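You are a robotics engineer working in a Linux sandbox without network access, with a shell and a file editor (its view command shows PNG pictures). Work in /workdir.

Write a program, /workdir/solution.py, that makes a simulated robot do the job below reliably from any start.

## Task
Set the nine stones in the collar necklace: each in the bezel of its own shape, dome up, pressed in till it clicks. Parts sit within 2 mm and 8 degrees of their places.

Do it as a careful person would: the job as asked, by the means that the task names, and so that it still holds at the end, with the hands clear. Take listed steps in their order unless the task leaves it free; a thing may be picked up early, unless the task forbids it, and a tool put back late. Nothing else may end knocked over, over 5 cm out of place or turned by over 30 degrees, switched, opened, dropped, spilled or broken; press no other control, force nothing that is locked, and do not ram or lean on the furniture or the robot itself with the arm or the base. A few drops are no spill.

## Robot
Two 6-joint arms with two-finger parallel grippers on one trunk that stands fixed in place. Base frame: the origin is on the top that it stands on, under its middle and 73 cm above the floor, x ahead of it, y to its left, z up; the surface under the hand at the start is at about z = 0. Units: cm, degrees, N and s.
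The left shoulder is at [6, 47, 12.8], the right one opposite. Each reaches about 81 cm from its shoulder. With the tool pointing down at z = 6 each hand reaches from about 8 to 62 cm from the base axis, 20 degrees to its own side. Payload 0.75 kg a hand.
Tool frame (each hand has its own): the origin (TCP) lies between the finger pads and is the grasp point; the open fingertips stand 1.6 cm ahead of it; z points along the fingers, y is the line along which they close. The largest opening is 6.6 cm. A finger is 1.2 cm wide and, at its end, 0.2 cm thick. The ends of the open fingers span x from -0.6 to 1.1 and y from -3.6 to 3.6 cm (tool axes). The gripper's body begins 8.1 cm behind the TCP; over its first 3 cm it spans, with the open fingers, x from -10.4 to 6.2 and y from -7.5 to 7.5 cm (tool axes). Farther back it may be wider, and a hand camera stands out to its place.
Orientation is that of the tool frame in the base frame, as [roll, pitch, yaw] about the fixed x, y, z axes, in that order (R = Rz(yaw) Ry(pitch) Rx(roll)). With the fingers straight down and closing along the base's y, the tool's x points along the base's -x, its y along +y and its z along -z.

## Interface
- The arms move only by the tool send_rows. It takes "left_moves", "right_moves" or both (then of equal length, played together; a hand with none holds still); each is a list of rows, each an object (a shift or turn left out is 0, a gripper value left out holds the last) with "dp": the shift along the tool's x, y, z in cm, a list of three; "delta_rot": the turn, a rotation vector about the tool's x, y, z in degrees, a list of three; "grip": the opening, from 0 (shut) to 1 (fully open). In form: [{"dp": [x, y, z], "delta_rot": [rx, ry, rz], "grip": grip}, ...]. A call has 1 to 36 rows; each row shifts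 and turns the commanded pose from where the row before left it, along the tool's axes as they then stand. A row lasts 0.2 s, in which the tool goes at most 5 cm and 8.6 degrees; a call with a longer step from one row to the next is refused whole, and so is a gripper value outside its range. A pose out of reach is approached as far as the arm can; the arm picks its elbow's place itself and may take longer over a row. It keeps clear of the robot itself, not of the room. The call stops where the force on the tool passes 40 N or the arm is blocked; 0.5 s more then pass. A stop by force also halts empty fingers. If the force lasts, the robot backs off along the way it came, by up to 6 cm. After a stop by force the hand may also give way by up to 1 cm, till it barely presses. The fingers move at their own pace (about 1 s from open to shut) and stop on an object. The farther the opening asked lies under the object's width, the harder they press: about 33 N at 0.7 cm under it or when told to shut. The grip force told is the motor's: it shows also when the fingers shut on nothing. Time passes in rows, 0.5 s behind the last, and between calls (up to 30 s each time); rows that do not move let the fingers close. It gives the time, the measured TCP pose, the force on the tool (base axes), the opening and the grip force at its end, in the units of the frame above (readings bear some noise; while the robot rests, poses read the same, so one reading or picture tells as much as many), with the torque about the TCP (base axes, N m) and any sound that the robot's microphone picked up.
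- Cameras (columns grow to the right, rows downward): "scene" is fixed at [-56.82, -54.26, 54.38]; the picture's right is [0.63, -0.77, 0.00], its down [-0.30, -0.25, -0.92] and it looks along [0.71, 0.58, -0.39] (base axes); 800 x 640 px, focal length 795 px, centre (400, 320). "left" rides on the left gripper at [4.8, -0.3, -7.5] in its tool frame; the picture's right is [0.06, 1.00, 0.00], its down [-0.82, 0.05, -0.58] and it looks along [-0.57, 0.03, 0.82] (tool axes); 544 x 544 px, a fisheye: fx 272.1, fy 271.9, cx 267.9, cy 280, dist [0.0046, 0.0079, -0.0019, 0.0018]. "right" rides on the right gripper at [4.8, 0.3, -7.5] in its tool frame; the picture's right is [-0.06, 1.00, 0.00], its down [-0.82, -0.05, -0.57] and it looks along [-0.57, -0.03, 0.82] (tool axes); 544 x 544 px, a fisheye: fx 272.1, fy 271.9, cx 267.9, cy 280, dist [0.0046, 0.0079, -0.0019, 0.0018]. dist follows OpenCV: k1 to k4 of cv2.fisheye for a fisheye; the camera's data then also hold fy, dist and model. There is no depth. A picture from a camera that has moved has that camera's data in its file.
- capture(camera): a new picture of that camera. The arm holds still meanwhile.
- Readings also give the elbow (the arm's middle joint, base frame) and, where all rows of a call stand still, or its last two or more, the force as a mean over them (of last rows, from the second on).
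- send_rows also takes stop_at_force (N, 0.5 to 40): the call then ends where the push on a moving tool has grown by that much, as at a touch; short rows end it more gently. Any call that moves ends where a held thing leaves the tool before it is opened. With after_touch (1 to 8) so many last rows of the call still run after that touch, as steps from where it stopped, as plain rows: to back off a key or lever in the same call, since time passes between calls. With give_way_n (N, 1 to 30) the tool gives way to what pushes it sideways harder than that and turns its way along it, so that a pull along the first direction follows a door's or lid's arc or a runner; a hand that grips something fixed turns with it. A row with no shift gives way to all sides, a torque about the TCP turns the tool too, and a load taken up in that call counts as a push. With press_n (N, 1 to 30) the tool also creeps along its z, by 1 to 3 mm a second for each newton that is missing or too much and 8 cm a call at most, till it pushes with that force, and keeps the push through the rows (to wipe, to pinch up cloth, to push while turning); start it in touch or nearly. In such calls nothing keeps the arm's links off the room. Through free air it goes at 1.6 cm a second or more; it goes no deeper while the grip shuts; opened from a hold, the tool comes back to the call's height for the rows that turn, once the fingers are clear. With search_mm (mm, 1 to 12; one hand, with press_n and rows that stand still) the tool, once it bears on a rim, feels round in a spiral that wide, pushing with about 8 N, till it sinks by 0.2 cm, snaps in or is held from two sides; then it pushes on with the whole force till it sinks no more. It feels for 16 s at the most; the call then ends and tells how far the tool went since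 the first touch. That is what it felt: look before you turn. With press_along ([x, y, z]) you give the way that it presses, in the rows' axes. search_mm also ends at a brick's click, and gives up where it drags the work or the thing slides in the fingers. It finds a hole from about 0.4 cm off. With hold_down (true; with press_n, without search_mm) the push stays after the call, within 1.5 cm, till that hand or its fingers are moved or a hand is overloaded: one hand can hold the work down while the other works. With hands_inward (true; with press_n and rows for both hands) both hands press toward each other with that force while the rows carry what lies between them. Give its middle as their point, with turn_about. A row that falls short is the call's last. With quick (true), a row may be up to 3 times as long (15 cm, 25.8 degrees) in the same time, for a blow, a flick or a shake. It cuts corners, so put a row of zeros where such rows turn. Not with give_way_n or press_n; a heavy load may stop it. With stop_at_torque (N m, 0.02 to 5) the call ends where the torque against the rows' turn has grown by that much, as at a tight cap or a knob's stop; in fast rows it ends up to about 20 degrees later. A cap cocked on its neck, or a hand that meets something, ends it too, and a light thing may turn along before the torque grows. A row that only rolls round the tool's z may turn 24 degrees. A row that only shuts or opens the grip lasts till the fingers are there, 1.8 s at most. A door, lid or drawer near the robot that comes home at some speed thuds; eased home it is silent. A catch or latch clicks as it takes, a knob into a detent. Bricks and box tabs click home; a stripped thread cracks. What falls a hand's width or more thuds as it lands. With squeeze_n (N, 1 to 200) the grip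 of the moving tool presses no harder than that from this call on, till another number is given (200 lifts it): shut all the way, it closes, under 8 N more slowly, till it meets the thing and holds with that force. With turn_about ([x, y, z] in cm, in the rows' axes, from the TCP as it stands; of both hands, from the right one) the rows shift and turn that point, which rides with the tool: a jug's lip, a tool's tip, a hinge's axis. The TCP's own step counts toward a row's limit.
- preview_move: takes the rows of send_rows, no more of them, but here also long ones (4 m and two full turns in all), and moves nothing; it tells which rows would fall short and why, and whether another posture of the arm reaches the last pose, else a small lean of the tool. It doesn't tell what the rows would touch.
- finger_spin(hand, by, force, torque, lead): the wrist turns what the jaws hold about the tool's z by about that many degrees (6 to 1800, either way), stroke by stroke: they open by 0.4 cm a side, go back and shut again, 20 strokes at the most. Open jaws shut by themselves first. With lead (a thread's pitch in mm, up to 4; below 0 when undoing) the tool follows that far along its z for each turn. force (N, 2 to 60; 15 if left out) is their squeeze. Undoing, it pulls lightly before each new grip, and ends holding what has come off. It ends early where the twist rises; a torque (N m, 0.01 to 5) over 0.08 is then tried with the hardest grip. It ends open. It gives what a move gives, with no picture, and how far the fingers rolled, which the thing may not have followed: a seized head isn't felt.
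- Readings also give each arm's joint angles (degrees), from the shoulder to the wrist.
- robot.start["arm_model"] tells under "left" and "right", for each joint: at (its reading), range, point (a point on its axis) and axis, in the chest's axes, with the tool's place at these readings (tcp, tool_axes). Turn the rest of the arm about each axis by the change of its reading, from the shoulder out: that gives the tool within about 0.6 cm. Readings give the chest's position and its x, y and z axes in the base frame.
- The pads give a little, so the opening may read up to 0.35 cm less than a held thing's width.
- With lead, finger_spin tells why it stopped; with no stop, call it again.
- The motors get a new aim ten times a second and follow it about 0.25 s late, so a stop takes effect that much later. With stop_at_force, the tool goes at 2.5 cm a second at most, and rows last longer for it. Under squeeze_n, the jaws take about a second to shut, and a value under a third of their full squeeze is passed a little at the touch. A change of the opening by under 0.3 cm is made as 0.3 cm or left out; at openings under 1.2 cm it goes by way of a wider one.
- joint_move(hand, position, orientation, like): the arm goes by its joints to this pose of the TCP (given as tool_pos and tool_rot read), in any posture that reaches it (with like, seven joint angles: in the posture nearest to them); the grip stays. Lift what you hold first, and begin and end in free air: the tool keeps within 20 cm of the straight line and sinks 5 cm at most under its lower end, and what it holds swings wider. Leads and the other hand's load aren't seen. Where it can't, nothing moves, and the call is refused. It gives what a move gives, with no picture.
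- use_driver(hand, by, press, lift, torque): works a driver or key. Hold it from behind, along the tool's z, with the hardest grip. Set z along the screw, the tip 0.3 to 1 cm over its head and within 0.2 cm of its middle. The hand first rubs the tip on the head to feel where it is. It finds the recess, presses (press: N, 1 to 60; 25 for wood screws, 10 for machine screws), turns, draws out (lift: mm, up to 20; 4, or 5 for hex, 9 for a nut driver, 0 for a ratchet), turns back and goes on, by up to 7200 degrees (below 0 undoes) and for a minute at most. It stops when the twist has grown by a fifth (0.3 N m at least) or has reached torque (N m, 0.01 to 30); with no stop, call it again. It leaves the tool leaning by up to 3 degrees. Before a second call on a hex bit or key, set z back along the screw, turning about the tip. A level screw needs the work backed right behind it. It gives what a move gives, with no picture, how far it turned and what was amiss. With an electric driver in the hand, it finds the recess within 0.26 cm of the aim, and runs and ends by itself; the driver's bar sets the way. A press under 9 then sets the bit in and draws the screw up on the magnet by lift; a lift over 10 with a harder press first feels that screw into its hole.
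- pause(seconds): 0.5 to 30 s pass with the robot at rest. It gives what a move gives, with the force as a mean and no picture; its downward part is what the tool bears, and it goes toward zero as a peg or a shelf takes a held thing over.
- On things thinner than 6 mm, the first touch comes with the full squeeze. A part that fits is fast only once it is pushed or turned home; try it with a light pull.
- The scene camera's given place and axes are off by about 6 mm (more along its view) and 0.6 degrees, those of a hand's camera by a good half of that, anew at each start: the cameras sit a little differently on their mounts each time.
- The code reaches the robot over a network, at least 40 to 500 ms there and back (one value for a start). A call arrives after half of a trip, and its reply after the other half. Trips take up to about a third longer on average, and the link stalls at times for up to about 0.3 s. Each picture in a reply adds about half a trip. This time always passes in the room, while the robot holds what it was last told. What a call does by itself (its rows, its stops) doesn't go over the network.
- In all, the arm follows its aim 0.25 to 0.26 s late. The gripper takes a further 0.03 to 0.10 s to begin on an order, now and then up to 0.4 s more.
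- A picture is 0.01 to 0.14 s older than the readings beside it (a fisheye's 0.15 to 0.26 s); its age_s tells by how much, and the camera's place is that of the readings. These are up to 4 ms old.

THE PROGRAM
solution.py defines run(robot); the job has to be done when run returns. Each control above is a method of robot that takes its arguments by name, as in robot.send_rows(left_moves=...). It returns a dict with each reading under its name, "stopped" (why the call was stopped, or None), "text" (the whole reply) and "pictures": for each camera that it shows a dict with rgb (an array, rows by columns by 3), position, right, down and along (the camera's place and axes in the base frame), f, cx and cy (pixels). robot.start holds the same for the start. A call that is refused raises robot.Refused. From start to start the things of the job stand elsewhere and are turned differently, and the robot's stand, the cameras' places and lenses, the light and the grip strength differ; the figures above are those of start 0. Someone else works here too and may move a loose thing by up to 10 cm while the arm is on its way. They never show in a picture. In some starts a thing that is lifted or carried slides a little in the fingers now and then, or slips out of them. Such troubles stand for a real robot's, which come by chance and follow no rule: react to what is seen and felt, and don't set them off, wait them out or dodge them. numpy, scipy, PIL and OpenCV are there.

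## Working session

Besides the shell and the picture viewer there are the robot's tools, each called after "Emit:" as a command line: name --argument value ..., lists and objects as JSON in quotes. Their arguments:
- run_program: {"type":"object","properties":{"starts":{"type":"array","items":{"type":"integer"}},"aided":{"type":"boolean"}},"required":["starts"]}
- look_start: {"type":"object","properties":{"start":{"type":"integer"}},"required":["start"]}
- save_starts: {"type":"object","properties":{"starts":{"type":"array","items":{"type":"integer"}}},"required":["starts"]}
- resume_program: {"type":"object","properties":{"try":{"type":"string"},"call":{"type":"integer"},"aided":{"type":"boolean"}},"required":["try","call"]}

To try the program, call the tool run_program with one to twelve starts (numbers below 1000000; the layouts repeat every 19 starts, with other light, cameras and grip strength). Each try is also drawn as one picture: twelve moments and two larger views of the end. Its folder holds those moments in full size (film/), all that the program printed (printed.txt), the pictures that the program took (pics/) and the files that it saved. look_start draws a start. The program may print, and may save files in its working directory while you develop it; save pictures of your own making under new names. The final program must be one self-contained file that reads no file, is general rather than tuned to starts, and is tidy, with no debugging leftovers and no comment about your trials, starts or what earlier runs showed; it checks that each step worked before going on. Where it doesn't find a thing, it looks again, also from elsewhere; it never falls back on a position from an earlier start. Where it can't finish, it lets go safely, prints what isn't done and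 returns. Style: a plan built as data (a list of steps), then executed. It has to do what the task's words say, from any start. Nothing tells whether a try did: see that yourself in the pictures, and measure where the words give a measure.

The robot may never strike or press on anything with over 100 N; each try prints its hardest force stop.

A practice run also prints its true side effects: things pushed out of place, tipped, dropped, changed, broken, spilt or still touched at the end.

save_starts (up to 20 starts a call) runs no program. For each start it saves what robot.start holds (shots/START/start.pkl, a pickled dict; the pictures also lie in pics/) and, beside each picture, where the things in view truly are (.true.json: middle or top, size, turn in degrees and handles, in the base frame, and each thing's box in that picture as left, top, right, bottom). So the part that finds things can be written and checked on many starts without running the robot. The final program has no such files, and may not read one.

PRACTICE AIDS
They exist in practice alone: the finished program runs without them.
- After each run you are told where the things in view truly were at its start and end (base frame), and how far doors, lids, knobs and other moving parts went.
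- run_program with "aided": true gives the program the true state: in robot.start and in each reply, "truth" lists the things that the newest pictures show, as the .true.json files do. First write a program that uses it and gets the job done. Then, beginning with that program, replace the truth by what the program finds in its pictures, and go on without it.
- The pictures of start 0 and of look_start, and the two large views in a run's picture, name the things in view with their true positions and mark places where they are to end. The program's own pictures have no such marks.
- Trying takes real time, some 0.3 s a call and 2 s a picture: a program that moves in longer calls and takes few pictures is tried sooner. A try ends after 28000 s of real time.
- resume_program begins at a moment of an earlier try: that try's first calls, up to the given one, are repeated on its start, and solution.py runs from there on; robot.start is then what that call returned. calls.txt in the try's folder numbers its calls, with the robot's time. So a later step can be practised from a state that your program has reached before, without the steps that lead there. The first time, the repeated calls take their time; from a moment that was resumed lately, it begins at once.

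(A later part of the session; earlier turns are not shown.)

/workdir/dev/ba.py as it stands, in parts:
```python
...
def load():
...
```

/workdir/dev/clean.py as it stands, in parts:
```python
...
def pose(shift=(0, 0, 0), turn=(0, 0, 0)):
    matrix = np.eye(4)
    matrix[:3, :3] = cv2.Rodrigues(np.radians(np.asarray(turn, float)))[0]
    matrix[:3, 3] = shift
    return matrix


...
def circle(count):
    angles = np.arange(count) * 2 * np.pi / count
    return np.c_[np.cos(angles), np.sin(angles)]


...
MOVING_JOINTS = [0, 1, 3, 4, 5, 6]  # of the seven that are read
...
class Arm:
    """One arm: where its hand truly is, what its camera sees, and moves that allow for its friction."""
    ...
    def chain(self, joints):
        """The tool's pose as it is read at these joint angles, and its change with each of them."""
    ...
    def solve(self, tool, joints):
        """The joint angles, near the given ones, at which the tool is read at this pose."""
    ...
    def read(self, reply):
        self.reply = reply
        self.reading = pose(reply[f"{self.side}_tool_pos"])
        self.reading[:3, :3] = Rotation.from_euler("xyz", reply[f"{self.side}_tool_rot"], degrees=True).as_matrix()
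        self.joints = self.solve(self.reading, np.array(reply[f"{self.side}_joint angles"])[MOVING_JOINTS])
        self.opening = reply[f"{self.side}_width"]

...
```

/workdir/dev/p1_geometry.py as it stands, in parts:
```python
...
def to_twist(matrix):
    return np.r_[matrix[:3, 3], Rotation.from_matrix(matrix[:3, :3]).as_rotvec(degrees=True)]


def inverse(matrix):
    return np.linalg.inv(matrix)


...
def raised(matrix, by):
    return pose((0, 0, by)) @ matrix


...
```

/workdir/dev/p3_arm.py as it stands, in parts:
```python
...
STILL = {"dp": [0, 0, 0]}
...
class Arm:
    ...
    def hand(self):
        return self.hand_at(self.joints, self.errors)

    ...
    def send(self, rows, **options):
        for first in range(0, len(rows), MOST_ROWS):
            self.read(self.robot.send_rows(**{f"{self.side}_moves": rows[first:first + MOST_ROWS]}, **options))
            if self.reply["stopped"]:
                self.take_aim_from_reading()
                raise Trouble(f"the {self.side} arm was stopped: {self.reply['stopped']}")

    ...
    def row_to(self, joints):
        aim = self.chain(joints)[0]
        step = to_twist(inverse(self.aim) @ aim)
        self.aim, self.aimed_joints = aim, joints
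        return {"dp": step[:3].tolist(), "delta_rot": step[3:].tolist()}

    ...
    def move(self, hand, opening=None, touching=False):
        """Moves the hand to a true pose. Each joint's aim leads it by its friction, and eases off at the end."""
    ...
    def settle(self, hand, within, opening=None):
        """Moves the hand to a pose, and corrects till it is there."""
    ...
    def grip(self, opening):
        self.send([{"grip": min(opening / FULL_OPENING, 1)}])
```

View /workdir/v/a.png

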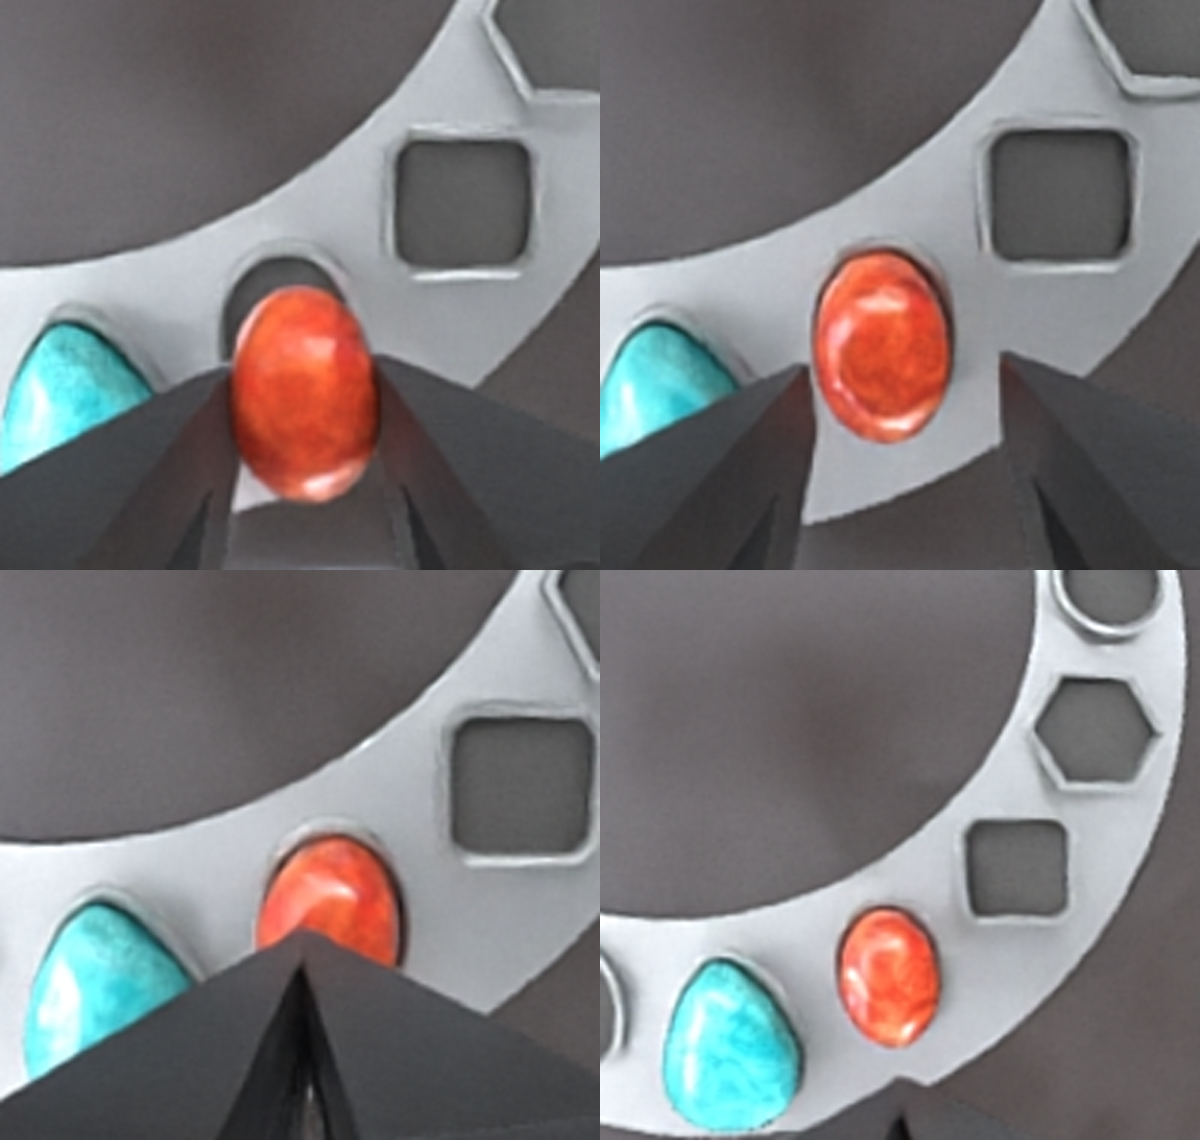

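```bash
cd /workdir/dev; cat > an3.py <<'EOF'
exec(open('clean.py').read())
import pickle,sys
np.set_printoptions(precision=2,suppress=True,linewidth=220)
L=pickle.load(open('../runs/006_start0/log.pkl','rb'))
class R: start=L['start']
a=Arm(R,'right')
aim=a.reading.copy(); X=[];Y=[]
for i,e in enumerate(L['log'][:58]):
    if e['name']!='send_rows' or 'right_moves' not in e['args']: continue
    rows=e['args']['right_moves']; aims=[]
    for r in rows:
        aim=aim@pose(r.get('dp',(0,0,0)),r.get('delta_rot',(0,0,0))); aims.append(aim)
    q0=a.joints
    a.read(e['out'])
    if i>=29: break
    qa=a.solve(aim,a.joints); J=a.chain(a.joints)[1]
    W=np.r_[e['out']['right_wrist_force'],e['out']['right_ft_torque']]
    tau=-(J[:3].T*(180/np.pi)/100@W[:3]+J[3:].T@W[3:])
    edge=a.solve(aims[-2],a.joints)-a.joints if len(aims)>1 else 0*qa
    print(i+1,len(rows),'moved',a.joints-q0,'edge',edge,'lag',qa-a.joints,'tau',tau)
    X.append(qa-a.joints);Y.append(tau)
X=np.radians(X);Y=np.array(Y)
for j in range(6):
    p=np.polyfit(X[:,j],Y[:,j],1); print(j,p,np.std(Y[:,j]-np.polyval(p,X[:,j])))
EOF
python3 an3.py
```

```text
8 14 moved [51.4   5.81  0.24 -0.54 -6.39 51.32] edge [ 0.12  0.13 -0.71  0.44 -0.04  0.22] lag [-0.09 -0.29 -0.39  0.55  0.07  0.01] tau [ 0.23  0.1   0.01  0.1  -0.14  0.02]
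10 11 moved [  1.62  16.99  11.05   2.67 -27.     1.26] edge [ 0.24  0.18 -0.04  0.73 -0.24 -0.13] lag [ 0.04 -0.22 -0.39  0.65 -0.14 -0.33] tau [ 0.07  0.12 -1.19  0.03 -0.84 -0.05]
12 33 moved [  10.25   -6.16    8.33   -0.51   -2.97 -170.06] edge [ 0.12 -1.22  0.27  0.77 -0.23 -0.84] lag [-0.08 -0.82 -0.06  0.86 -0.12 -0.65] tau [ 0.21  0.39  1.73  0.09  0.93 -0.04]
14 9 moved [-16.4   -3.82  13.94  -0.04 -10.11 -16.23] edge [-0.34 -0.94  0.17  0.9   0.05 -0.84] lag [-0.14 -0.53 -0.17  0.9   0.16 -0.64] tau [-0.35  0.2   1.52 -0.18  0.81  0.01]
15 6 moved [ 0.    1.92  1.41 -0.05 -2.75 -0.25] edge [ 0.3   0.19  0.13  0.95 -0.07 -0.39] lag [ 0.11 -0.2  -0.21  0.95  0.02 -0.39] tau [-0.01  0.15  0.75  0.05  0.41  0.03]
17 21 moved [ -0.85   0.42  -0.55   0.71   0.19 100.88] edge [-0.06  0.1  -0.7   0.95  0.1  -0.27] lag [ 0.14 -0.31 -0.37  0.88  0.01 -0.47] tau [ 0.21 -0.37 -1.2   0.12 -0.55  0.02]
18 6 moved [ 0.27  1.26  1.05  0.19 -2.72  0.07] edge [ 0.41  0.2   0.32  0.69 -0.02 -0.54] lag [ 0.22 -0.19 -0.01  0.69  0.07 -0.54] tau [ 0.02  0.47  0.89  0.    0.28 -0.02]
19 4 moved [ 0.05  0.36  0.05 -0.36  0.13 -0.33] edge [ 0.17 -0.07  0.35  0.83  0.18 -0.21] lag [ 0.17 -0.47  0.02  0.91  0.1  -0.21] tau [0.09 0.1  1.45 0.2  0.8  0.11]
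20 6 moved [-0.12  1.01  1.2   0.32 -2.58  0.3 ] edge [-0.08  0.28  0.15  0.89 -0.04 -0.34] lag [ 0.1  -0.1  -0.19  0.82  0.04 -0.54] tau [ 0.25  0.07 -0.16  0.14 -0.19  0.03]
21 4 moved [-0.05  0.48 -0.36 -0.01  0.1  -0.04] edge [ 0.15  0.09 -0.6   0.67 -0.06 -0.51] lag [ 0.15 -0.31 -0.27  0.72 -0.06 -0.51] tau [ 0.04 -0.14 -0.54  0.01 -0.22  0.  ]
22 4 moved [ 0.16 -0.05  0.19 -0.4  -0.18 -0.  ] edge [ 0.35 -1.11  0.25  0.93  0.05 -0.5 ] lag [ 0.17 -0.72 -0.06  0.99  0.13 -0.5 ] tau [ 0.13 -0.18  1.    0.03  0.64 -0.01]
23 1 moved [-0.01 -0.04 -0.    0.27  0.28 -0.17] edge [ 0.  0.  0.  0.  0. -0.] lag [ 0.18 -0.68 -0.06  0.72 -0.15 -0.34] tau [ 0.13  0.16  0.22  0.06  0.15 -0.03]
24 7 moved [ 0.03 -4.54 -3.1  -0.04  7.6   0.2 ] edge [ 0.15 -1.09 -0.61  0.76  0.17 -0.53] lag [ 0.15 -0.69 -0.3   0.76  0.1  -0.53] tau [-0.08 -0.5  -0.23 -0.08  0.1  -0.08]
25 18 moved [ 23.74  16.31 -22.76  -0.02   6.29 102.94] edge [ 0.22  0.1  -1.29  0.91  0.18 -0.23] lag [ 0.05 -0.3  -0.98  0.96  0.11 -0.42] tau [ 0.2  -0.77 -2.15  0.11 -1.1  -0.01]
27 6 moved [-0.94  1.29 -0.05  2.12 -1.09 -3.99] edge [-0.25  0.03 -0.04  1.05 -0.46 -0.82] lag [-0.08 -0.37 -0.37  1.   -0.39 -0.61] tau [-0.23 -0.34 -1.08 -0.04 -0.63 -0.07]
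28 5 moved [ 0.01  0.07  0.97 -0.02 -1.79 -0.15] edge [-0.1   0.26 -0.33  1.02 -0.02 -0.46] lag [-0.1  -0.14 -0.67  1.02  0.07 -0.46] tau [-0.05  0.11 -0.26 -0.03 -0.31 -0.03]
29 6 moved [-0.07  0.64 -0.06  0.02 -0.28  0.18] edge [-0.03  0.46 -0.03  1.   -0.48 -0.64] lag [-0.03  0.05 -0.36  1.   -0.41 -0.64] tau [-0.42  1.46 -1.43 -0.06 -1.61  0.07]
0 [36.98 -0.01] 0.17955551462408764
1 [39.28  0.31] 0.4392801547197046
2 [201.04   0.96] 0.7021080138395394
3 [-5.86  0.12] 0.08874363366804339
4 [127.05  -0.03] 0.5872738013434291
5 [4.66 0.03] 0.043958790232958414
```

```bash
cd /workdir/dev; python3 - <<'EOF'
import pickle
L=pickle.load(open('../runs/006_start0/log.pkl','rb'))
for i,e in enumerate(L['log'][:30]):
    o=e['out']
    if 'clock' in o: print(i+1,o['clock'],'L' if 'left_moves' in e['args'] else 'R',o['left_tool_pos'],o['left_tool_rot'],o['left_wrist_force'],o['left_ft_torque'],'|',o['right_tool_pos'],o['right_tool_rot'],o['right_wrist_force'],o['right_ft_torque'])
EOF
cat e2.py | head -30
```

```text
1 3.1 L [24.29, 20.38, 28.65] [-179.8, 0.0, 179.9] [0.6, -1.2, 1.2] [0.05, -0.05, 0.03] | [34.73, -44.65, 31.49] [180.0, -1.0, -180.0] [-0.8, 0.1, 0.5] [-0.06, 0.04, 0.0]
3 7.6 L [25.92, 0.5, 10.82] [-178.7, 1.5, 179.6] [-2.6, 6.5, -1.8] [-0.08, 0.0, -0.02] | [34.74, -44.66, 31.5] [180.0, -1.0, -180.0] [0.1, 0.7, -0.2] [0.0, 0.07, -0.01]
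5 15.7 L [18.6, 0.59, 11.2] [178.4, -1.8, -0.4] [0.9, -2.0, -1.5] [-0.07, 0.06, -0.07] | [34.74, -44.66, 31.5] [180.0, -1.0, -180.0] [0.6, 0.3, 0.6] [-0.05, 0.06, -0.03]
7 23.6 L [31.98, 47.79, 21.14] [-179.7, 1.6, 179.7] [-3.4, 0.4, -2.8] [-0.07, -0.11, -0.07] | [34.75, -44.66, 31.5] [180.0, -1.0, -180.0] [-0.1, -0.4, -0.3] [-0.02, 0.04, -0.02]
8 27.2 R [32.01, 47.8, 21.19] [-179.8, 1.7, 179.7] [-2.4, -0.1, -2.0] [-0.03, -0.08, -0.12] | [24.44, -19.97, 28.21] [-179.1, 0.1, -180.0] [0.5, -0.6, 0.5] [-0.06, 0.09, 0.02]
10 31.1 R [32.03, 47.81, 21.23] [-179.8, 1.8, 179.7] [-1.9, 0.3, -2.1] [-0.06, -0.05, -0.06] | [26.78, -12.86, 11.42] [-179.6, -2.6, 179.8] [-2.3, -3.9, 0.3] [0.05, -0.04, -0.05]
12 39.0 R [32.09, 47.82, 21.28] [-179.8, 1.9, 179.8] [-1.9, 0.2, -1.6] [-0.03, -0.04, -0.06] | [19.32, -12.73, 11.48] [179.7, 1.8, 0.2] [2.2, 4.4, 1.0] [-0.06, -0.03, -0.04]
14 42.4 R [32.1, 47.82, 21.3] [-179.8, 1.9, 179.8] [-0.7, -0.3, -0.8] [-0.01, -0.04, -0.08] | [25.84, -21.26, 7.25] [-179.9, 1.7, -0.2] [1.9, 4.2, 0.1] [-0.08, 0.03, 0.01]
15 44.3 R [32.11, 47.82, 21.3] [-179.8, 1.9, 179.8] [-1.2, -0.2, -1.0] [-0.03, -0.04, -0.05] | [25.77, -21.39, 5.53] [179.6, 2.0, 0.0] [1.3, 1.6, 0.0] [-0.03, -0.03, 0.03]
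17 49.9 R [32.12, 47.83, 21.32] [-179.8, 1.9, 179.8] [-0.7, 0.3, -1.0] [-0.04, 0.0, -0.03] | [26.15, -21.36, 5.53] [177.6, -0.5, -102.1] [-1.3, -2.8, -0.6] [0.06, 0.0, 0.02]
18 51.8 R [32.12, 47.83, 21.32] [-179.8, 1.9, 179.8] [-1.0, 0.5, 0.1] [-0.02, 0.0, -0.01] | [26.06, -21.17, 4.35] [177.7, -0.1, -102.1] [1.1, 1.4, 1.2] [-0.08, 0.01, -0.02]
19 53.4 R [32.12, 47.83, 21.33] [-179.8, 1.9, 179.8] [-0.4, -0.6, -0.3] [0.0, -0.01, -0.07] | [26.03, -21.32, 4.12] [177.7, -0.7, -101.5] [3.2, 3.1, -0.6] [-0.11, 0.0, 0.11]
20 55.3 R [32.12, 47.83, 21.33] [-179.8, 1.9, 179.8] [-1.5, 0.9, 0.1] [-0.01, 0.01, -0.02] | [25.99, -21.37, 3.04] [177.7, -0.3, -102.2] [0.3, -1.0, 0.6] [-0.04, 0.06, 0.03]
21 56.8 R [32.12, 47.83, 21.33] [-179.8, 1.9, 179.8] [0.0, 0.0, -0.7] [-0.01, -0.03, -0.04] | [26.09, -21.29, 2.91] [177.6, -0.5, -102.2] [-0.8, -1.2, -0.2] [0.07, -0.02, 0.0]
22 58.4 R [32.13, 47.83, 21.33] [-179.8, 1.9, 179.8] [-0.8, 0.3, 0.7] [-0.01, -0.01, -0.04] | [26.07, -21.35, 2.86] [177.9, -0.6, -101.8] [2.5, 2.6, -1.4] [-0.06, 0.06, -0.01]
23 59.5 R [32.13, 47.83, 21.33] [-179.8, 1.9, 179.8] [-0.7, 0.0, -0.5] [-0.01, -0.02, -0.04] | [25.96, -21.37, 2.89] [177.6, -0.7, -101.8] [0.4, 0.0, 0.1] [0.05, -0.1, -0.03]
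24 61.6 R [32.14, 47.82, 21.35] [-179.8, 1.9, 179.8] [-0.6, 1.0, -0.5] [0.01, 0.02, -0.05] | [25.91, -21.33, 6.84] [177.5, -0.6, -101.7] [-0.1, 0.7, -1.6] [-0.04, -0.04, -0.08]
25 66.0 R [32.14, 47.83, 21.35] [-179.8, 1.9, 179.9] [-0.8, -0.5, -0.8] [0.0, 0.01, -0.05] | [16.41, -6.15, 6.52] [-179.0, -2.3, 179.3] [-1.0, -5.8, -1.1] [0.06, 0.0, -0.01]
27 68.4 R [32.14, 47.83, 21.35] [-179.8, 1.9, 179.9] [-0.3, 0.6, -0.4] [-0.02, -0.03, -0.06] | [16.52, -5.88, 5.61] [-179.6, -4.2, -178.6] [-1.4, -2.7, -0.2] [-0.06, -0.07, -0.06]
28 70.2 R [32.14, 47.83, 21.35] [-179.8, 1.9, 179.9] [0.2, -0.3, -0.7] [0.01, -0.02, -0.04] | [16.55, -5.84, 5.1] [179.7, -3.9, -178.5] [-0.4, -0.9, 0.7] [-0.11, 0.03, -0.02]
29 72.1 R [32.14, 47.83, 21.35] [-179.8, 1.9, 179.9] [-0.4, 0.4, -0.2] [0.01, -0.02, -0.02] | [16.61, -5.81, 4.65] [-180.0, -4.0, -178.8] [-2.8, -7.6, 4.9] [0.03, -0.03, 0.07]
30 89.4 R [32.14, 47.83, 21.35] [-179.8, 1.9, 179.9] [0.1, 0.7, -0.1] [-0.01, 0.02, 0.02] | [16.63, -5.78, 4.64] [179.4, -4.0, -178.7] [-0.2, 2.6, 11.1] [-0.34, -0.02, 0.14]
def run(robot):
    x=X(robot)
    try:
        h='left'
        p=np.array([24.,14,12]); R=Rz(-60)@DOWN
        x.go(h,[26,10,20],R,tag='go',hold=2)
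        x.go(h,p,R,tag='go',hold=2)
        for i in range(3): x.go(h,p,R,tag='zero',hold=2)
        x.call('pause',tag='pause',seconds=5); x.show(h)
        for ax,nm in ((2,'z'),(0,'x'),(1,'y')):
            e=np.eye(3)[ax]
            for sg,n in ((1,8),(-1,16),(1,8)):
                for i in range(n):
                    p=p+0.1*sg*e
                    x.go(h,p,R,tag=nm+'%+d'%sg,hold=2)
        for sg,n in ((1,5),(-1,10),(1,5)):
            for i in range(n):
                R=Rz(0.5*sg)@R
                x.go(h,p,R,tag='yaw%+d'%sg,hold=2)
        for k in range(2):
          for d in ([0,0,2],[0,0,-2],[2,0,0],[-2,0,0],[0,2,0],[0,-2,0]):
            x.go(h,p+d,R,tag='away',hold=2,step=[2,.25][k])
            x.go(h,p,R,tag='bk%d%d%d'%tuple(d),hold=2,step=[2,.25][k])
    finally:
        x.save()
```

```bash
cd /workdir/dev; cat > mkres.py <<'EOF'
# usage: mkres.py run call side body.py  -> solution.py that restores the arm's state after that call
import pickle,sys,numpy as np
run,call,side,body=sys.argv[1:5]
L=pickle.load(open(f'../runs/{run}/log.pkl','rb')); n=L['log'][int(call)-1]['notes']
src=''.join(open(f).read() for f in ('p1_geometry.py','p2_vision.py','p3_arm.py'))
src+=f'''
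def show(tag,a):
    o=a.reply;h=a.side
    extra=[l for l in o['text'].split('\\n') if not l.startswith(('clock','left_','right_','chest','right joints','left joints'))]
    print(tag,o['clock'],'d',a.hand[:3,3]-H0[0][:3,3],to_twist(a.hand@inverse(H0[0]))[3:],'F',o.get(h+'_mean force') or o[h+'_wrist_force'],'w',o[h+'_width'],extra,o['stopped'])
H0=[None]
def restore(robot):
    np.set_printoptions(precision=2,suppress=True,linewidth=250)
    st=dict(robot.start)
    st['pictures']={{h:dict(position=[0,0,0],right=[1,0,0],down=[0,1,0],along=[0,0,1]) for h in ('left','right')}}
    class R:
        start=st; send_rows=staticmethod(robot.send_rows); capture=staticmethod(robot.capture)
    a=Arm(R,{side!r})
    a.aimed_joints=np.array({n['aimq'].tolist()}); a.aim=a.chain(a.aimed_joints)[0]
    a.bias=np.array({n['bias'].tolist()}); a.friction=np.array({n['friction'].tolist()})
    H=np.array({n['hand'].tolist()})
    a.errors[6:12]=to_twist(H@inverse(a.hand))
    H0[0]=a.hand
    return a
'''
open('../solution.py','w').write(src+open(body).read())
EOF
cat > x2.py <<'EOF'
KP=np.array([43,265,227,78,37,10.4])
def push(a,base,force,rows=4):
    J=a.chain(base)[1]
    tau=-force*J[2]*(180/np.pi)/100
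    goal=base+a.bias+np.degrees(tau/KP)
    q0=a.aimed_joints
    a.send([a.row_to(q0+(goal-q0)*(i+1)/rows) for i in range(rows)]+[STILL]*3)
def run(robot):
    a=restore(robot); h0=a.hand
    a.grip(2.6); show('open',a)
    a.move(raised(h0,1.8)); show('up',a)
    a.grip(0)
    a.settle(raised(h0,1.2),0.04); show('over',a)
    a.move(raised(h0,0.85),touching=True); show('touch',a)
    base=a.joints
    for n in (8,12,16,20,24,28,32,36):
        push(a,base,n); show('push %d'%n,a)
    o=robot.capture(camera='right')
    print([t for t in o['truth'] if 'oval' in t['name']][-1])
    push(a,base,0); show('ease',a)
    a.move(raised(h0,3)); show('up',a)
    o=robot.capture(camera='right')
    print([t for t in o['truth'] if 'oval' in t['name']][-1])
EOF
python3 mkres.py 006_start0 58 right x2.py
```

```text
(no output)
```

Emit:
resume_program --try "006_start0" --call 58 --aided true

```text
start 0: the program ran to its end; ended at 178 s after 22 calls; force stops 0; side effects: none; picture: runs/009_start0/film.png
truly, at the start (base frame, cm): teardrop stone middle [26.2, -20.9, 1.6], turned -12.0 degrees; oval stone middle [31.5, 13.9, 1.6], turned 145.0 degrees; oval stone middle [15.5, -21.0, 1.6], turned -70.0 degrees; square stone middle [20.5, -23.1, 1.6], turned 143.0 degrees; square stone middle [12.4, 23.7, 0.7], turned 160.0 degrees; hexagonal stone middle [25.2, 11.7, 1.6], turned -117.0 degrees; hexagonal stone middle [32.7, -20.6, 1.6], turned 161.0 degrees; round stone middle [18.5, 8.0, 1.6], turned 160.0 degrees; round stone middle [24.3, -33.3, 0.7], turned -64.0 degrees; collar necklace middle [22.5, -5.5, 1.9], turned -90.0 degrees; grey bead board middle [22.5, -5.5, 0.6], turned -90.0 degrees
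truly, at the end (base frame, cm): teardrop stone middle [16.7, -5.5, 3.4], turned -87.0 degrees; oval stone middle [31.5, 13.9, 1.6], turned 145.0 degrees; oval stone middle [17.8, -8.7, 3.3], turned 93.0 degrees; square stone middle [20.5, -23.1, 1.6], turned 143.0 degrees; square stone middle [12.4, 23.7, 0.7], turned 160.0 degrees; hexagonal stone middle [25.2, 11.7, 1.6], turned -117.0 degrees; hexagonal stone middle [32.7, -20.6, 1.6], turned 161.0 degrees; round stone middle [18.5, 8.0, 1.6], turned 160.0 degrees; round stone middle [24.3, -33.3, 0.7], turned -64.0 degrees; collar necklace middle [22.5, -5.5, 1.9], turned -90.0 degrees; grey bead board middle [22.5, -5.5, 0.6], turned -90.0 degrees
open 141.8 d [0.03 0.   0.  ] [-0.  -0.1  0.1] F [0.19, 0.06, 0.23] w 2.64 [] None
up 143.7 d [-0.07 -0.    1.78] [ 0.   0.1 -0.1] F [0.6, -0.3, -2.4] w 2.64 [] None
over 154.4 d [ 0.05 -0.02  1.19] [-0.1 -0.1 -0.1] F [1.0, 4.2, -1.3] w 0.0 [] None
touch 156.0 d [0.01 0.2  1.11] [ 0.5  -0.01 -0.09] F [0.5, 3.9, 0.7] w 0.0 [] None
push 8 158.1 d [-0.02  0.16  0.97] [ 0.51 -0.01 -0.29] F [-0.29, 0.68, 2.67] w 0.0 [] None
push 12 160.2 d [-0.02  0.14  0.96] [ 0.51 -0.01 -0.29] F [0.13, 1.56, 4.6] w 0.0 [] None
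push 16 162.4 d [-0.02  0.15  0.95] [ 0.51  0.09 -0.19] F [-0.87, -0.82, 7.78] w 0.0 [] None
push 20 164.5 d [-0.01  0.15  0.94] [ 0.51  0.09 -0.19] F [-0.37, 0.76, 12.53] w 0.0 [] None
push 24 166.6 d [0.   0.17 0.9 ] [ 0.6  -0.01 -0.09] F [-0.41, 0.6, 15.37] w 0.0 [] None
push 28 168.8 d [0.   0.16 0.84] [ 0.7  -0.01 -0.09] F [-0.64, -0.14, 17.18] w 0.0 ['heard: snap'] None
push 32 170.9 d [0.   0.15 0.84] [ 0.6  -0.01 -0.09] F [0.43, 3.26, 22.25] w 0.0 [] None
push 36 173.0 d [0.   0.15 0.84] [ 0.6  -0.01 -0.09] F [0.6, 3.83, 26.86] w 0.0 [] None
{'name': 'oval stone', 'centre': [17.8, -8.7, 3.3], 'size': [1.8, 2.5, 1.4], 'yaw': 93.0, 'tilt': 0, 'foot_top_z': [2.6, 4.0]}
ease 175.5 d [-0.07  0.07  0.94] [ 0.51  0.19 -0.09] F [1.24, 3.33, -2.55] w 0.0 [] None
up 177.4 d [-0.05  0.02  3.11] [ 0.2  -0.01  0.1 ] F [-0.8, 0.1, -1.5] w 0.0 [] None
{'name': 'oval stone', 'centre': [17.8, -8.7, 3.3], 'size': [1.8, 2.5, 1.4], 'yaw': 93.0, 'tilt': 0, 'foot_top_z': [2.6, 4.0]}
```

```bash
cd /workdir/dev; cat > x3.py <<'EOF'
KP=np.array([43,265,227,78,37,10.4])
def push(a,base,force,rows=4):
    J=a.chain(base)[1]
    tau=-force*J[2]*(180/np.pi)/100
    goal=base+a.bias+np.degrees(tau/KP)
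    q0=a.aimed_joints
    a.send([a.row_to(q0+(goal-q0)*(i+1)/rows) for i in range(rows)]+[STILL]*3)
def run(robot):
    a=restore(robot); h0=a.hand
    base=a.joints
    for n in (8,12,16,20,24,28,32,36,40):
        push(a,base,n); show('push %d'%n,a)
    o=robot.capture(camera='right')
    print([t for t in o['truth'] if 'oval' in t['name']][-1])
    push(a,base,0); show('ease',a)
    a.move(raised(h0,.3),touching=True); show('pull',a)
    a.grip(2.4); show('open',a)
    a.move(raised(h0,3)); show('up',a)
    o=robot.capture(camera='right')
    print([t for t in o['truth'] if 'oval' in t['name']][-1])
EOF
python3 mkres.py 006_start0 58 right x3.py
```

```text
(no output)
```

Emit:
resume_program --try "006_start0" --call 58 --aided true

```text
start 0: the program ran to its end; ended at 167 s after 15 calls; force stops 0; side effects: none; picture: runs/010_start0/film.png
truly, at the start (base frame, cm): teardrop stone middle [26.2, -20.9, 1.6], turned -12.0 degrees; oval stone middle [31.5, 13.9, 1.6], turned 145.0 degrees; oval stone middle [15.5, -21.0, 1.6], turned -70.0 degrees; square stone middle [20.5, -23.1, 1.6], turned 143.0 degrees; square stone middle [12.4, 23.7, 0.7], turned 160.0 degrees; hexagonal stone middle [25.2, 11.7, 1.6], turned -117.0 degrees; hexagonal stone middle [32.7, -20.6, 1.6], turned 161.0 degrees; round stone middle [18.5, 8.0, 1.6], turned 160.0 degrees; round stone middle [24.3, -33.3, 0.7], turned -64.0 degrees; collar necklace middle [22.5, -5.5, 1.9], turned -90.0 degrees; grey bead board middle [22.5, -5.5, 0.6], turned -90.0 degrees
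truly, at the end (base frame, cm): teardrop stone middle [16.7, -5.4, 3.4], turned -87.0 degrees; oval stone middle [31.5, 13.9, 1.6], turned 145.0 degrees; oval stone middle [17.8, -8.7, 3.4], turned 95.0 degrees; square stone middle [20.5, -23.1, 1.6], turned 143.0 degrees; square stone middle [12.4, 23.7, 0.7], turned 160.0 degrees; hexagonal stone middle [25.2, 11.7, 1.6], turned -117.0 degrees; hexagonal stone middle [32.7, -20.6, 1.6], turned 161.0 degrees; round stone middle [18.5, 8.0, 1.6], turned 160.0 degrees; round stone middle [24.3, -33.3, 0.7], turned -64.0 degrees; collar necklace middle [22.5, -5.5, 1.9], turned -90.0 degrees; grey bead board middle [22.5, -5.5, 0.6], turned -90.0 degrees
push 8 142.5 d [ 0.    0.03 -0.02] [ 0.1 -0.   0. ] F [0.55, 2.52, 8.31] w 1.63 [] None
push 12 144.6 d [ 0.    0.03 -0.03] [ 0.2 -0.   0. ] F [1.17, 2.92, 10.89] w 1.63 [] None
push 16 146.7 d [ 0.   -0.02 -0.05] [ 0.1 -0.   0. ] F [0.03, -0.1, 11.84] w 1.63 [] None
push 20 148.9 d [ 0.03 -0.   -0.11] [ 0.1 -0.1  0.1] F [-0.46, 0.65, 16.04] w 1.63 [] None
push 24 151.0 d [ 0.03 -0.   -0.11] [ 0.2 -0.1 -0.1] F [0.13, 0.97, 18.18] w 1.63 [] None
push 28 153.1 d [ 0.04 -0.   -0.12] [ 0.2 -0.1 -0.1] F [1.15, 4.98, 23.01] w 1.63 [] None
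push 32 155.2 d [ 0.04 -0.   -0.12] [ 0.2 -0.1 -0.1] F [-0.02, 1.69, 23.71] w 1.63 [] None
push 36 157.4 d [ 0.04 -0.   -0.12] [ 0.2 -0.1 -0.1] F [0.52, 2.94, 32.55] w 1.63 [] None
push 40 159.5 d [ 0.04 -0.01 -0.12] [ 0.3 -0.1 -0.1] F [0.33, 3.85, 35.12] w 1.63 [] None
{'name': 'oval stone', 'centre': [17.8, -8.7, 3.4], 'size': [1.8, 2.5, 1.4], 'yaw': 93.0, 'tilt': 1, 'foot_top_z': [2.7, 4.1]}
ease 162.0 d [ 0.02 -0.01 -0.08] [ 0.2  -0.01  0.1 ] F [-0.41, 0.87, -2.35] w 1.63 [] None
pull 163.7 d [-0.   -0.03  0.18] [ 0.11  0.2  -0.1 ] F [0.7, 1.5, -2.1] w 1.63 [] None
open 164.9 d [-0.01 -0.06  0.19] [0.  0.2 0. ] F [0.02, 1.38, -1.74] w 2.42 [] None
up 166.8 d [-0.1  -0.08  2.99] [0.1  0.19 0.2 ] F [-0.5, 0.3, -2.5] w 2.42 [] None
{'name': 'oval stone', 'centre': [17.8, -8.7, 3.4], 'size': [1.8, 2.5, 1.4], 'yaw': 95.0, 'tilt': 3, 'foot_top_z': [2.7, 4.2]}
```

```bash
cd /workdir/dev; cat > an4.py <<'EOF'
exec(open('clean.py').read())
import pickle,sys
np.set_printoptions(precision=2,suppress=True,linewidth=220,formatter={'float':lambda x:'%6.2f'%x})
L=pickle.load(open('../runs/006_start0/log.pkl','rb'))
class R: start=L['start']
a=Arm(R,'right')
aim=a.reading.copy()
for i,e in enumerate(L['log'][:58]):
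    if e['name']!='send_rows' or 'right_moves' not in e['args']: continue
    rows=e['args']['right_moves']; aims=[aim]
    for r in rows:
        aim=aim@pose(r.get('dp',(0,0,0)),r.get('delta_rot',(0,0,0))); aims.append(aim)
    q0=a.joints
    a.read(e['out'])
    if i<33: continue
    qa=a.solve(aim,a.joints)
    qe=a.solve(aims[-2],a.joints); qs=a.solve(aims[0],a.joints)
    print(i+1,'%2d'%len(rows),'ik-read',a.joints-np.array(e['out']['right_joint angles'])[MOVING_JOINTS],'moved',a.joints-q0,'edge',qe-a.joints,'lag',qa-a.joints)
EOF
python3 an4.py
```

```text
34  6 ik-read [ -0.02   0.02   0.00  -0.01   0.05  -0.03] moved [  0.03  -0.72  -0.52  -0.01   1.47   0.02] edge [  0.06  -1.05  -2.42   0.90   1.06  -0.26] lag [  0.06  -0.62  -2.06   0.90   0.97  -0.26]
35 10 ik-read [ -0.01   0.05   0.03  -0.05  -0.06   0.01] moved [ -5.79 -26.27  33.33  -2.15  -9.11  -4.76] edge [  0.02  -0.31  -1.14   0.80   0.73  -0.55] lag [  0.18   0.14  -1.51   0.86   0.83  -0.35]
36  6 ik-read [ -0.07   0.02  -0.02   0.06   0.03  -0.06] moved [ -0.06   3.07   1.95   0.11  -3.81  -0.27] edge [  0.60   0.41  -1.29   0.88   0.92  -0.08] lag [  0.44  -0.01  -1.68   0.82   1.03  -0.08]
38  8 ik-read [  0.02  -0.02  -0.03  -0.02   0.00   0.16] moved [  0.09   0.45  -0.92  -0.18   0.07 -15.38] edge [  0.35   0.31  -1.79   1.00   0.66  -0.61] lag [  0.35  -0.09  -1.42   1.00   0.76  -0.40]
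39  6 ik-read [  0.04   0.02   0.01  -0.04  -0.03   0.04] moved [ -0.29   1.14   1.64   0.08  -2.64  -0.32] edge [  0.29   0.42  -0.98   0.95   0.69  -0.07] lag [  0.47   0.04  -1.34   0.90   0.81  -0.07]
40  4 ik-read [  0.03   0.14  -0.10  -0.01  -0.01   0.12] moved [  0.20   0.32  -0.31   0.03   0.12   0.38] edge [  0.62   0.23  -1.77   1.19   0.68  -0.46] lag [  0.47  -0.17  -1.43   1.13   0.69  -0.46]
41  6 ik-read [  0.04  -0.00  -0.03  -0.08   0.01   0.16] moved [  0.01   1.66   1.17   0.14  -3.18  -0.36] edge [  0.44   0.22  -0.78   1.09   0.87  -0.08] lag [  0.45  -0.16  -1.12   1.02   0.98  -0.08]
42  4 ik-read [  0.02   0.02   0.01  -0.04   0.03   0.11] moved [ -0.02   0.02   0.05  -0.27   0.02   0.35] edge [  0.47  -0.18  -1.16   1.08   1.39  -0.08] lag [  0.47  -0.18  -1.16   1.15   1.28  -0.29]
43  4 ik-read [ -0.02   0.04  -0.02  -0.01   0.04   0.03] moved [ -0.04   0.02  -0.03   0.53   0.62  -0.38] edge [  0.51  -0.21  -1.13   0.93   0.89   0.09] lag [  0.51  -0.21  -1.13   0.88   0.77   0.09]
44  4 ik-read [ -0.04  -0.01   0.00   0.03  -0.12  -0.03] moved [ -0.02  -0.05   0.12  -0.26  -0.76  -0.05] edge [  0.53  -0.16  -1.25   0.87   1.01   0.15] lag [  0.53  -0.16  -1.25   0.92   1.11   0.15]
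45  4 ik-read [ -0.02  -0.01  -0.04   0.06   0.01  -0.03] moved [  0.02  -0.00  -0.04   0.03   0.32   0.10] edge [  0.51  -0.15  -1.78   1.06   1.16   0.04] lag [  0.51  -0.15  -1.45   1.01   1.08   0.04]
46  4 ik-read [  0.03  -0.03   0.05  -0.04  -0.04   0.19] moved [  0.05  -0.02  -0.01  -0.10  -0.04   0.21] edge [  0.46  -0.13  -1.44   1.10   0.88  -0.17] lag [  0.46  -0.13  -1.44   1.10   0.95  -0.17]
47  1 ik-read [  0.02  -0.01   0.03  -0.04  -0.03   0.18] moved [ -0.01   0.02  -0.03  -0.00   0.01  -0.01] edge [  0.47  -0.15  -1.42   1.10   0.95  -0.16] lag [  0.47  -0.15  -1.42   1.10   0.95  -0.16]
48  7 ik-read [  0.07   0.01   0.04  -0.04   0.01   0.05] moved [  0.05  -5.48  -3.39   0.10   8.84   0.07] edge [  0.46  -0.43  -1.87   1.04   0.80  -0.26] lag [  0.46  -0.05  -1.53   1.05   0.72  -0.26]
49 30 ik-read [ -0.03   0.03   0.02   0.02  -0.09   0.02] moved [  4.10  21.32 -26.72  -0.24   6.39 -158.13] edge [  0.80   0.31  -2.20   0.75   0.91  -0.02] lag [  0.66  -0.06  -1.86   0.81   0.85   0.19]
51  6 ik-read [ -0.07   0.06  -0.12   0.07   0.13  -0.02] moved [  0.96   0.63   0.76  -1.55  -2.18   2.06] edge [  0.72   0.24  -1.13   0.82   0.86   0.36] lag [  0.56  -0.10  -1.49   0.89   0.93   0.18]
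52  5 ik-read [ -0.04   0.08  -0.00  -0.04  -0.08   0.06] moved [  0.03   0.22   0.52  -0.31  -0.51   0.18] edge [  0.52   0.39  -1.26   1.03   0.67  -0.00] lag [  0.53   0.05  -1.62   1.10   0.74  -0.00]
53  4 ik-read [ -0.04  -0.01  -0.04  -0.00  -0.01   0.04] moved [ -0.01   0.41  -0.43   0.24  -0.33  -0.02] edge [  0.53   0.11  -1.95   1.07   0.85   0.02] lag [  0.53  -0.24  -1.60   1.01   0.92   0.02]
54  4 ik-read [ -0.03   0.06  -0.06  -0.06   0.02   0.02] moved [  0.01  -0.02   0.37  -0.16   0.13   0.08] edge [  0.52  -1.05  -1.13   1.00   1.05  -0.06] lag [  0.52  -0.72  -1.46   1.05   0.98  -0.06]
55  4 ik-read [ -0.03  -0.02   0.05   0.02  -0.04   0.04] moved [  0.00  -0.38   0.11   0.37  -0.16  -0.28] edge [  0.15  -0.97  -1.58   1.07   1.15  -0.16] lag [  0.31  -0.63  -1.57   1.02   1.14   0.03]
56  4 ik-read [ -0.01   0.04  -0.08  -0.01   0.01   0.03] moved [ -0.07   0.06  -0.13  -0.13   0.45   0.09] edge [  0.13   0.08  -2.10   0.96   0.78  -0.06] lag [  0.30  -0.27  -1.78   1.01   0.72  -0.06]
57  4 ik-read [ -0.08  -0.03  -0.02   0.04  -0.08  -0.07] moved [ -0.08  -0.07   0.05   0.05  -0.49  -0.10] edge [  0.38  -0.20  -1.84   0.86   0.81   0.03] lag [  0.38  -0.20  -1.84   0.92   0.87   0.03]
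58  6 ik-read [ -0.10   0.01   0.02  -0.05  -0.03  -0.05] moved [ -0.02   0.34   0.54   0.11  -0.85  -0.09] edge [  0.39   0.52  -1.28   0.99   0.68   0.12] lag [  0.40   0.18  -1.61   0.93   0.73   0.12]
```

```bash
cd /workdir/dev; cat > an5.py <<'EOF'
exec(open('clean.py').read())
import pickle,sys
import matplotlib; matplotlib.use('Agg'); import matplotlib.pyplot as plt
L=pickle.load(open('../runs/004_start0/log.pkl','rb'))
class R: start=L['start']
a=Arm(R,'left')
aim=a.reading.copy(); Q=[];A=[]
for i,e in enumerate(L['log']):
    if 'clock' not in e['out']: continue
    for r in e['args'].get('left_moves',[]):
        aim=aim@pose(r.get('dp',(0,0,0)),r.get('delta_rot',(0,0,0)))
    a.read(e['out']); Q.append(a.joints); A.append(a.solve(aim,a.joints))
Q=np.array(Q)[2:122];A=np.array(A)[2:122]
fig,ax=plt.subplots(6,1,figsize=(13,12))
for j in range(6):
    ax[j].plot(A[:,j]-np.mean(A[:,j]-Q[:,j]),'.-'); ax[j].plot(Q[:,j],'.-'); ax[j].grid()
plt.tight_layout(); plt.savefig('../v/a.png',dpi=85)
EOF
python3 an5.py
```

```text
Traceback (most recent call last):
  File "/workdir/dev/an5.py", line 3, in <module>
    import matplotlib; matplotlib.use('Agg'); import matplotlib.pyplot as plt
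    ^^^^^^^^^^^^^^^^^
ModuleNotFoundError: No module named 'matplotlib'
```

View /workdir/v/a.png

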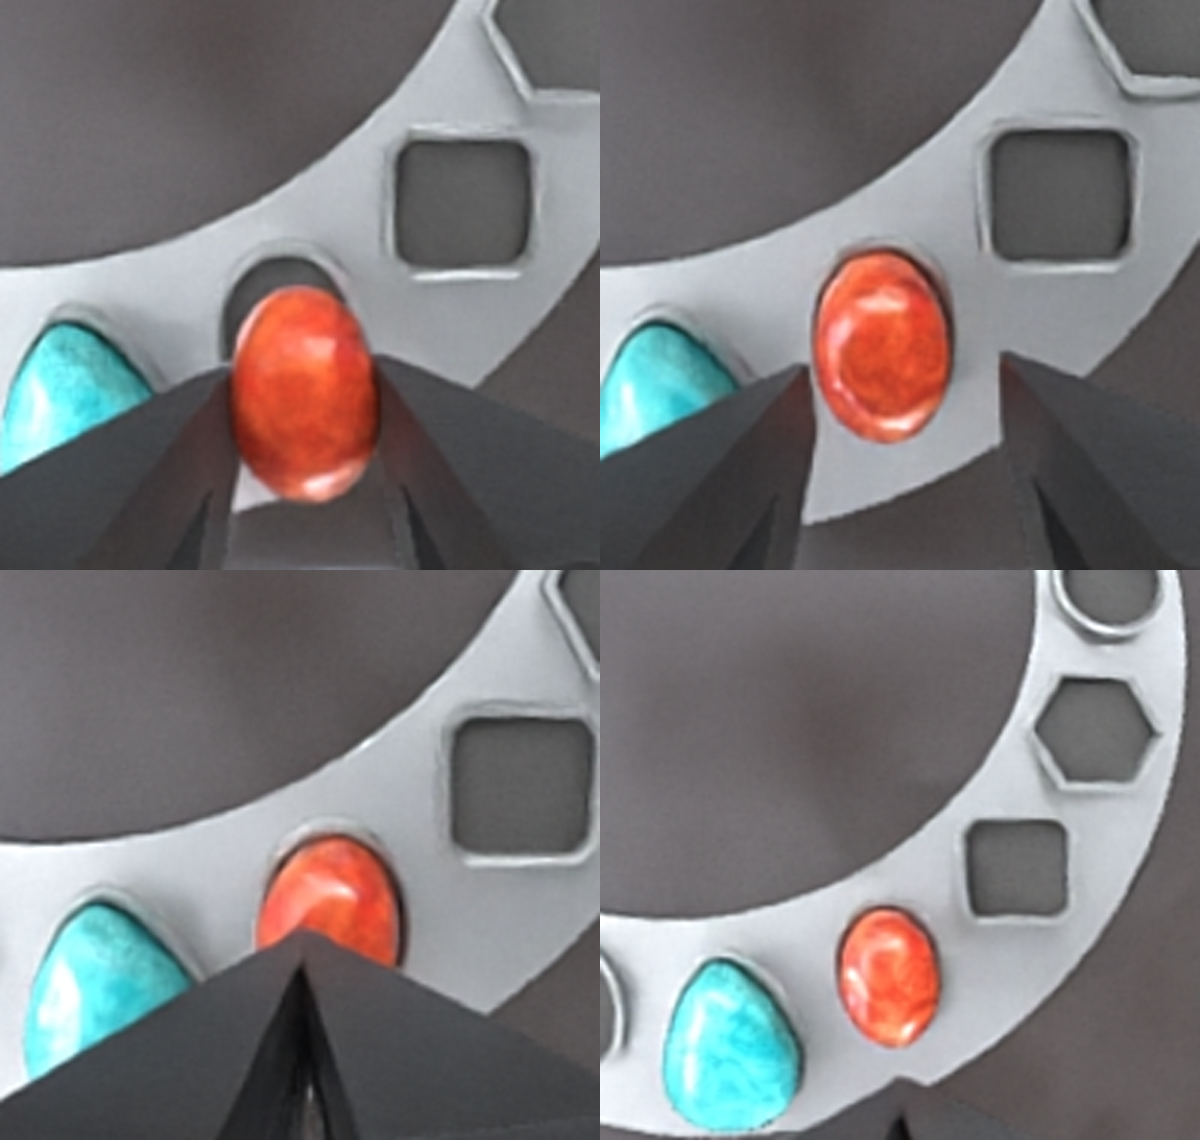

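```bash
cd /workdir/dev; cat > plot.py <<'EOF'
import cv2,numpy as np
def plot(name,panels,w=1300,h=170):
    ims=[]
    for series in panels:
        im=np.full((h,w,3),255,np.uint8)
        lo=min(np.min(s) for s in series); hi=max(np.max(s) for s in series)+1e-9
        for s,c in zip(series,[(200,80,0),(0,0,220),(0,150,0),(0,0,0)]):
            pts=np.c_[np.linspace(60,w-10,len(s)),h-8-(np.array(s)-lo)/(hi-lo)*(h-16)].astype(np.int32)
            cv2.polylines(im,[pts],False,c,1,cv2.LINE_AA)
            for p in pts: cv2.circle(im,tuple(map(int,p)),2,c,-1)
        cv2.putText(im,'%.2f'%hi,(0,14),0,.45,(0,0,0)); cv2.putText(im,'%.2f'%lo,(0,h-4),0,.45,(0,0,0)); im[-1]=0
        ims.append(im)
    cv2.imwrite('/workdir/v/'+name+'.png',np.vstack(ims))
EOF
sed -i 's/^import matplotlib.*/from plot import plot/; /^fig,ax/,$d' an5.py; echo "plot('b',[(A[:,j]-np.mean(A[:,j]-Q[:,j]),Q[:,j]) for j in range(6)])" >> an5.py; python3 an5.py
```

```text
(no output)
```

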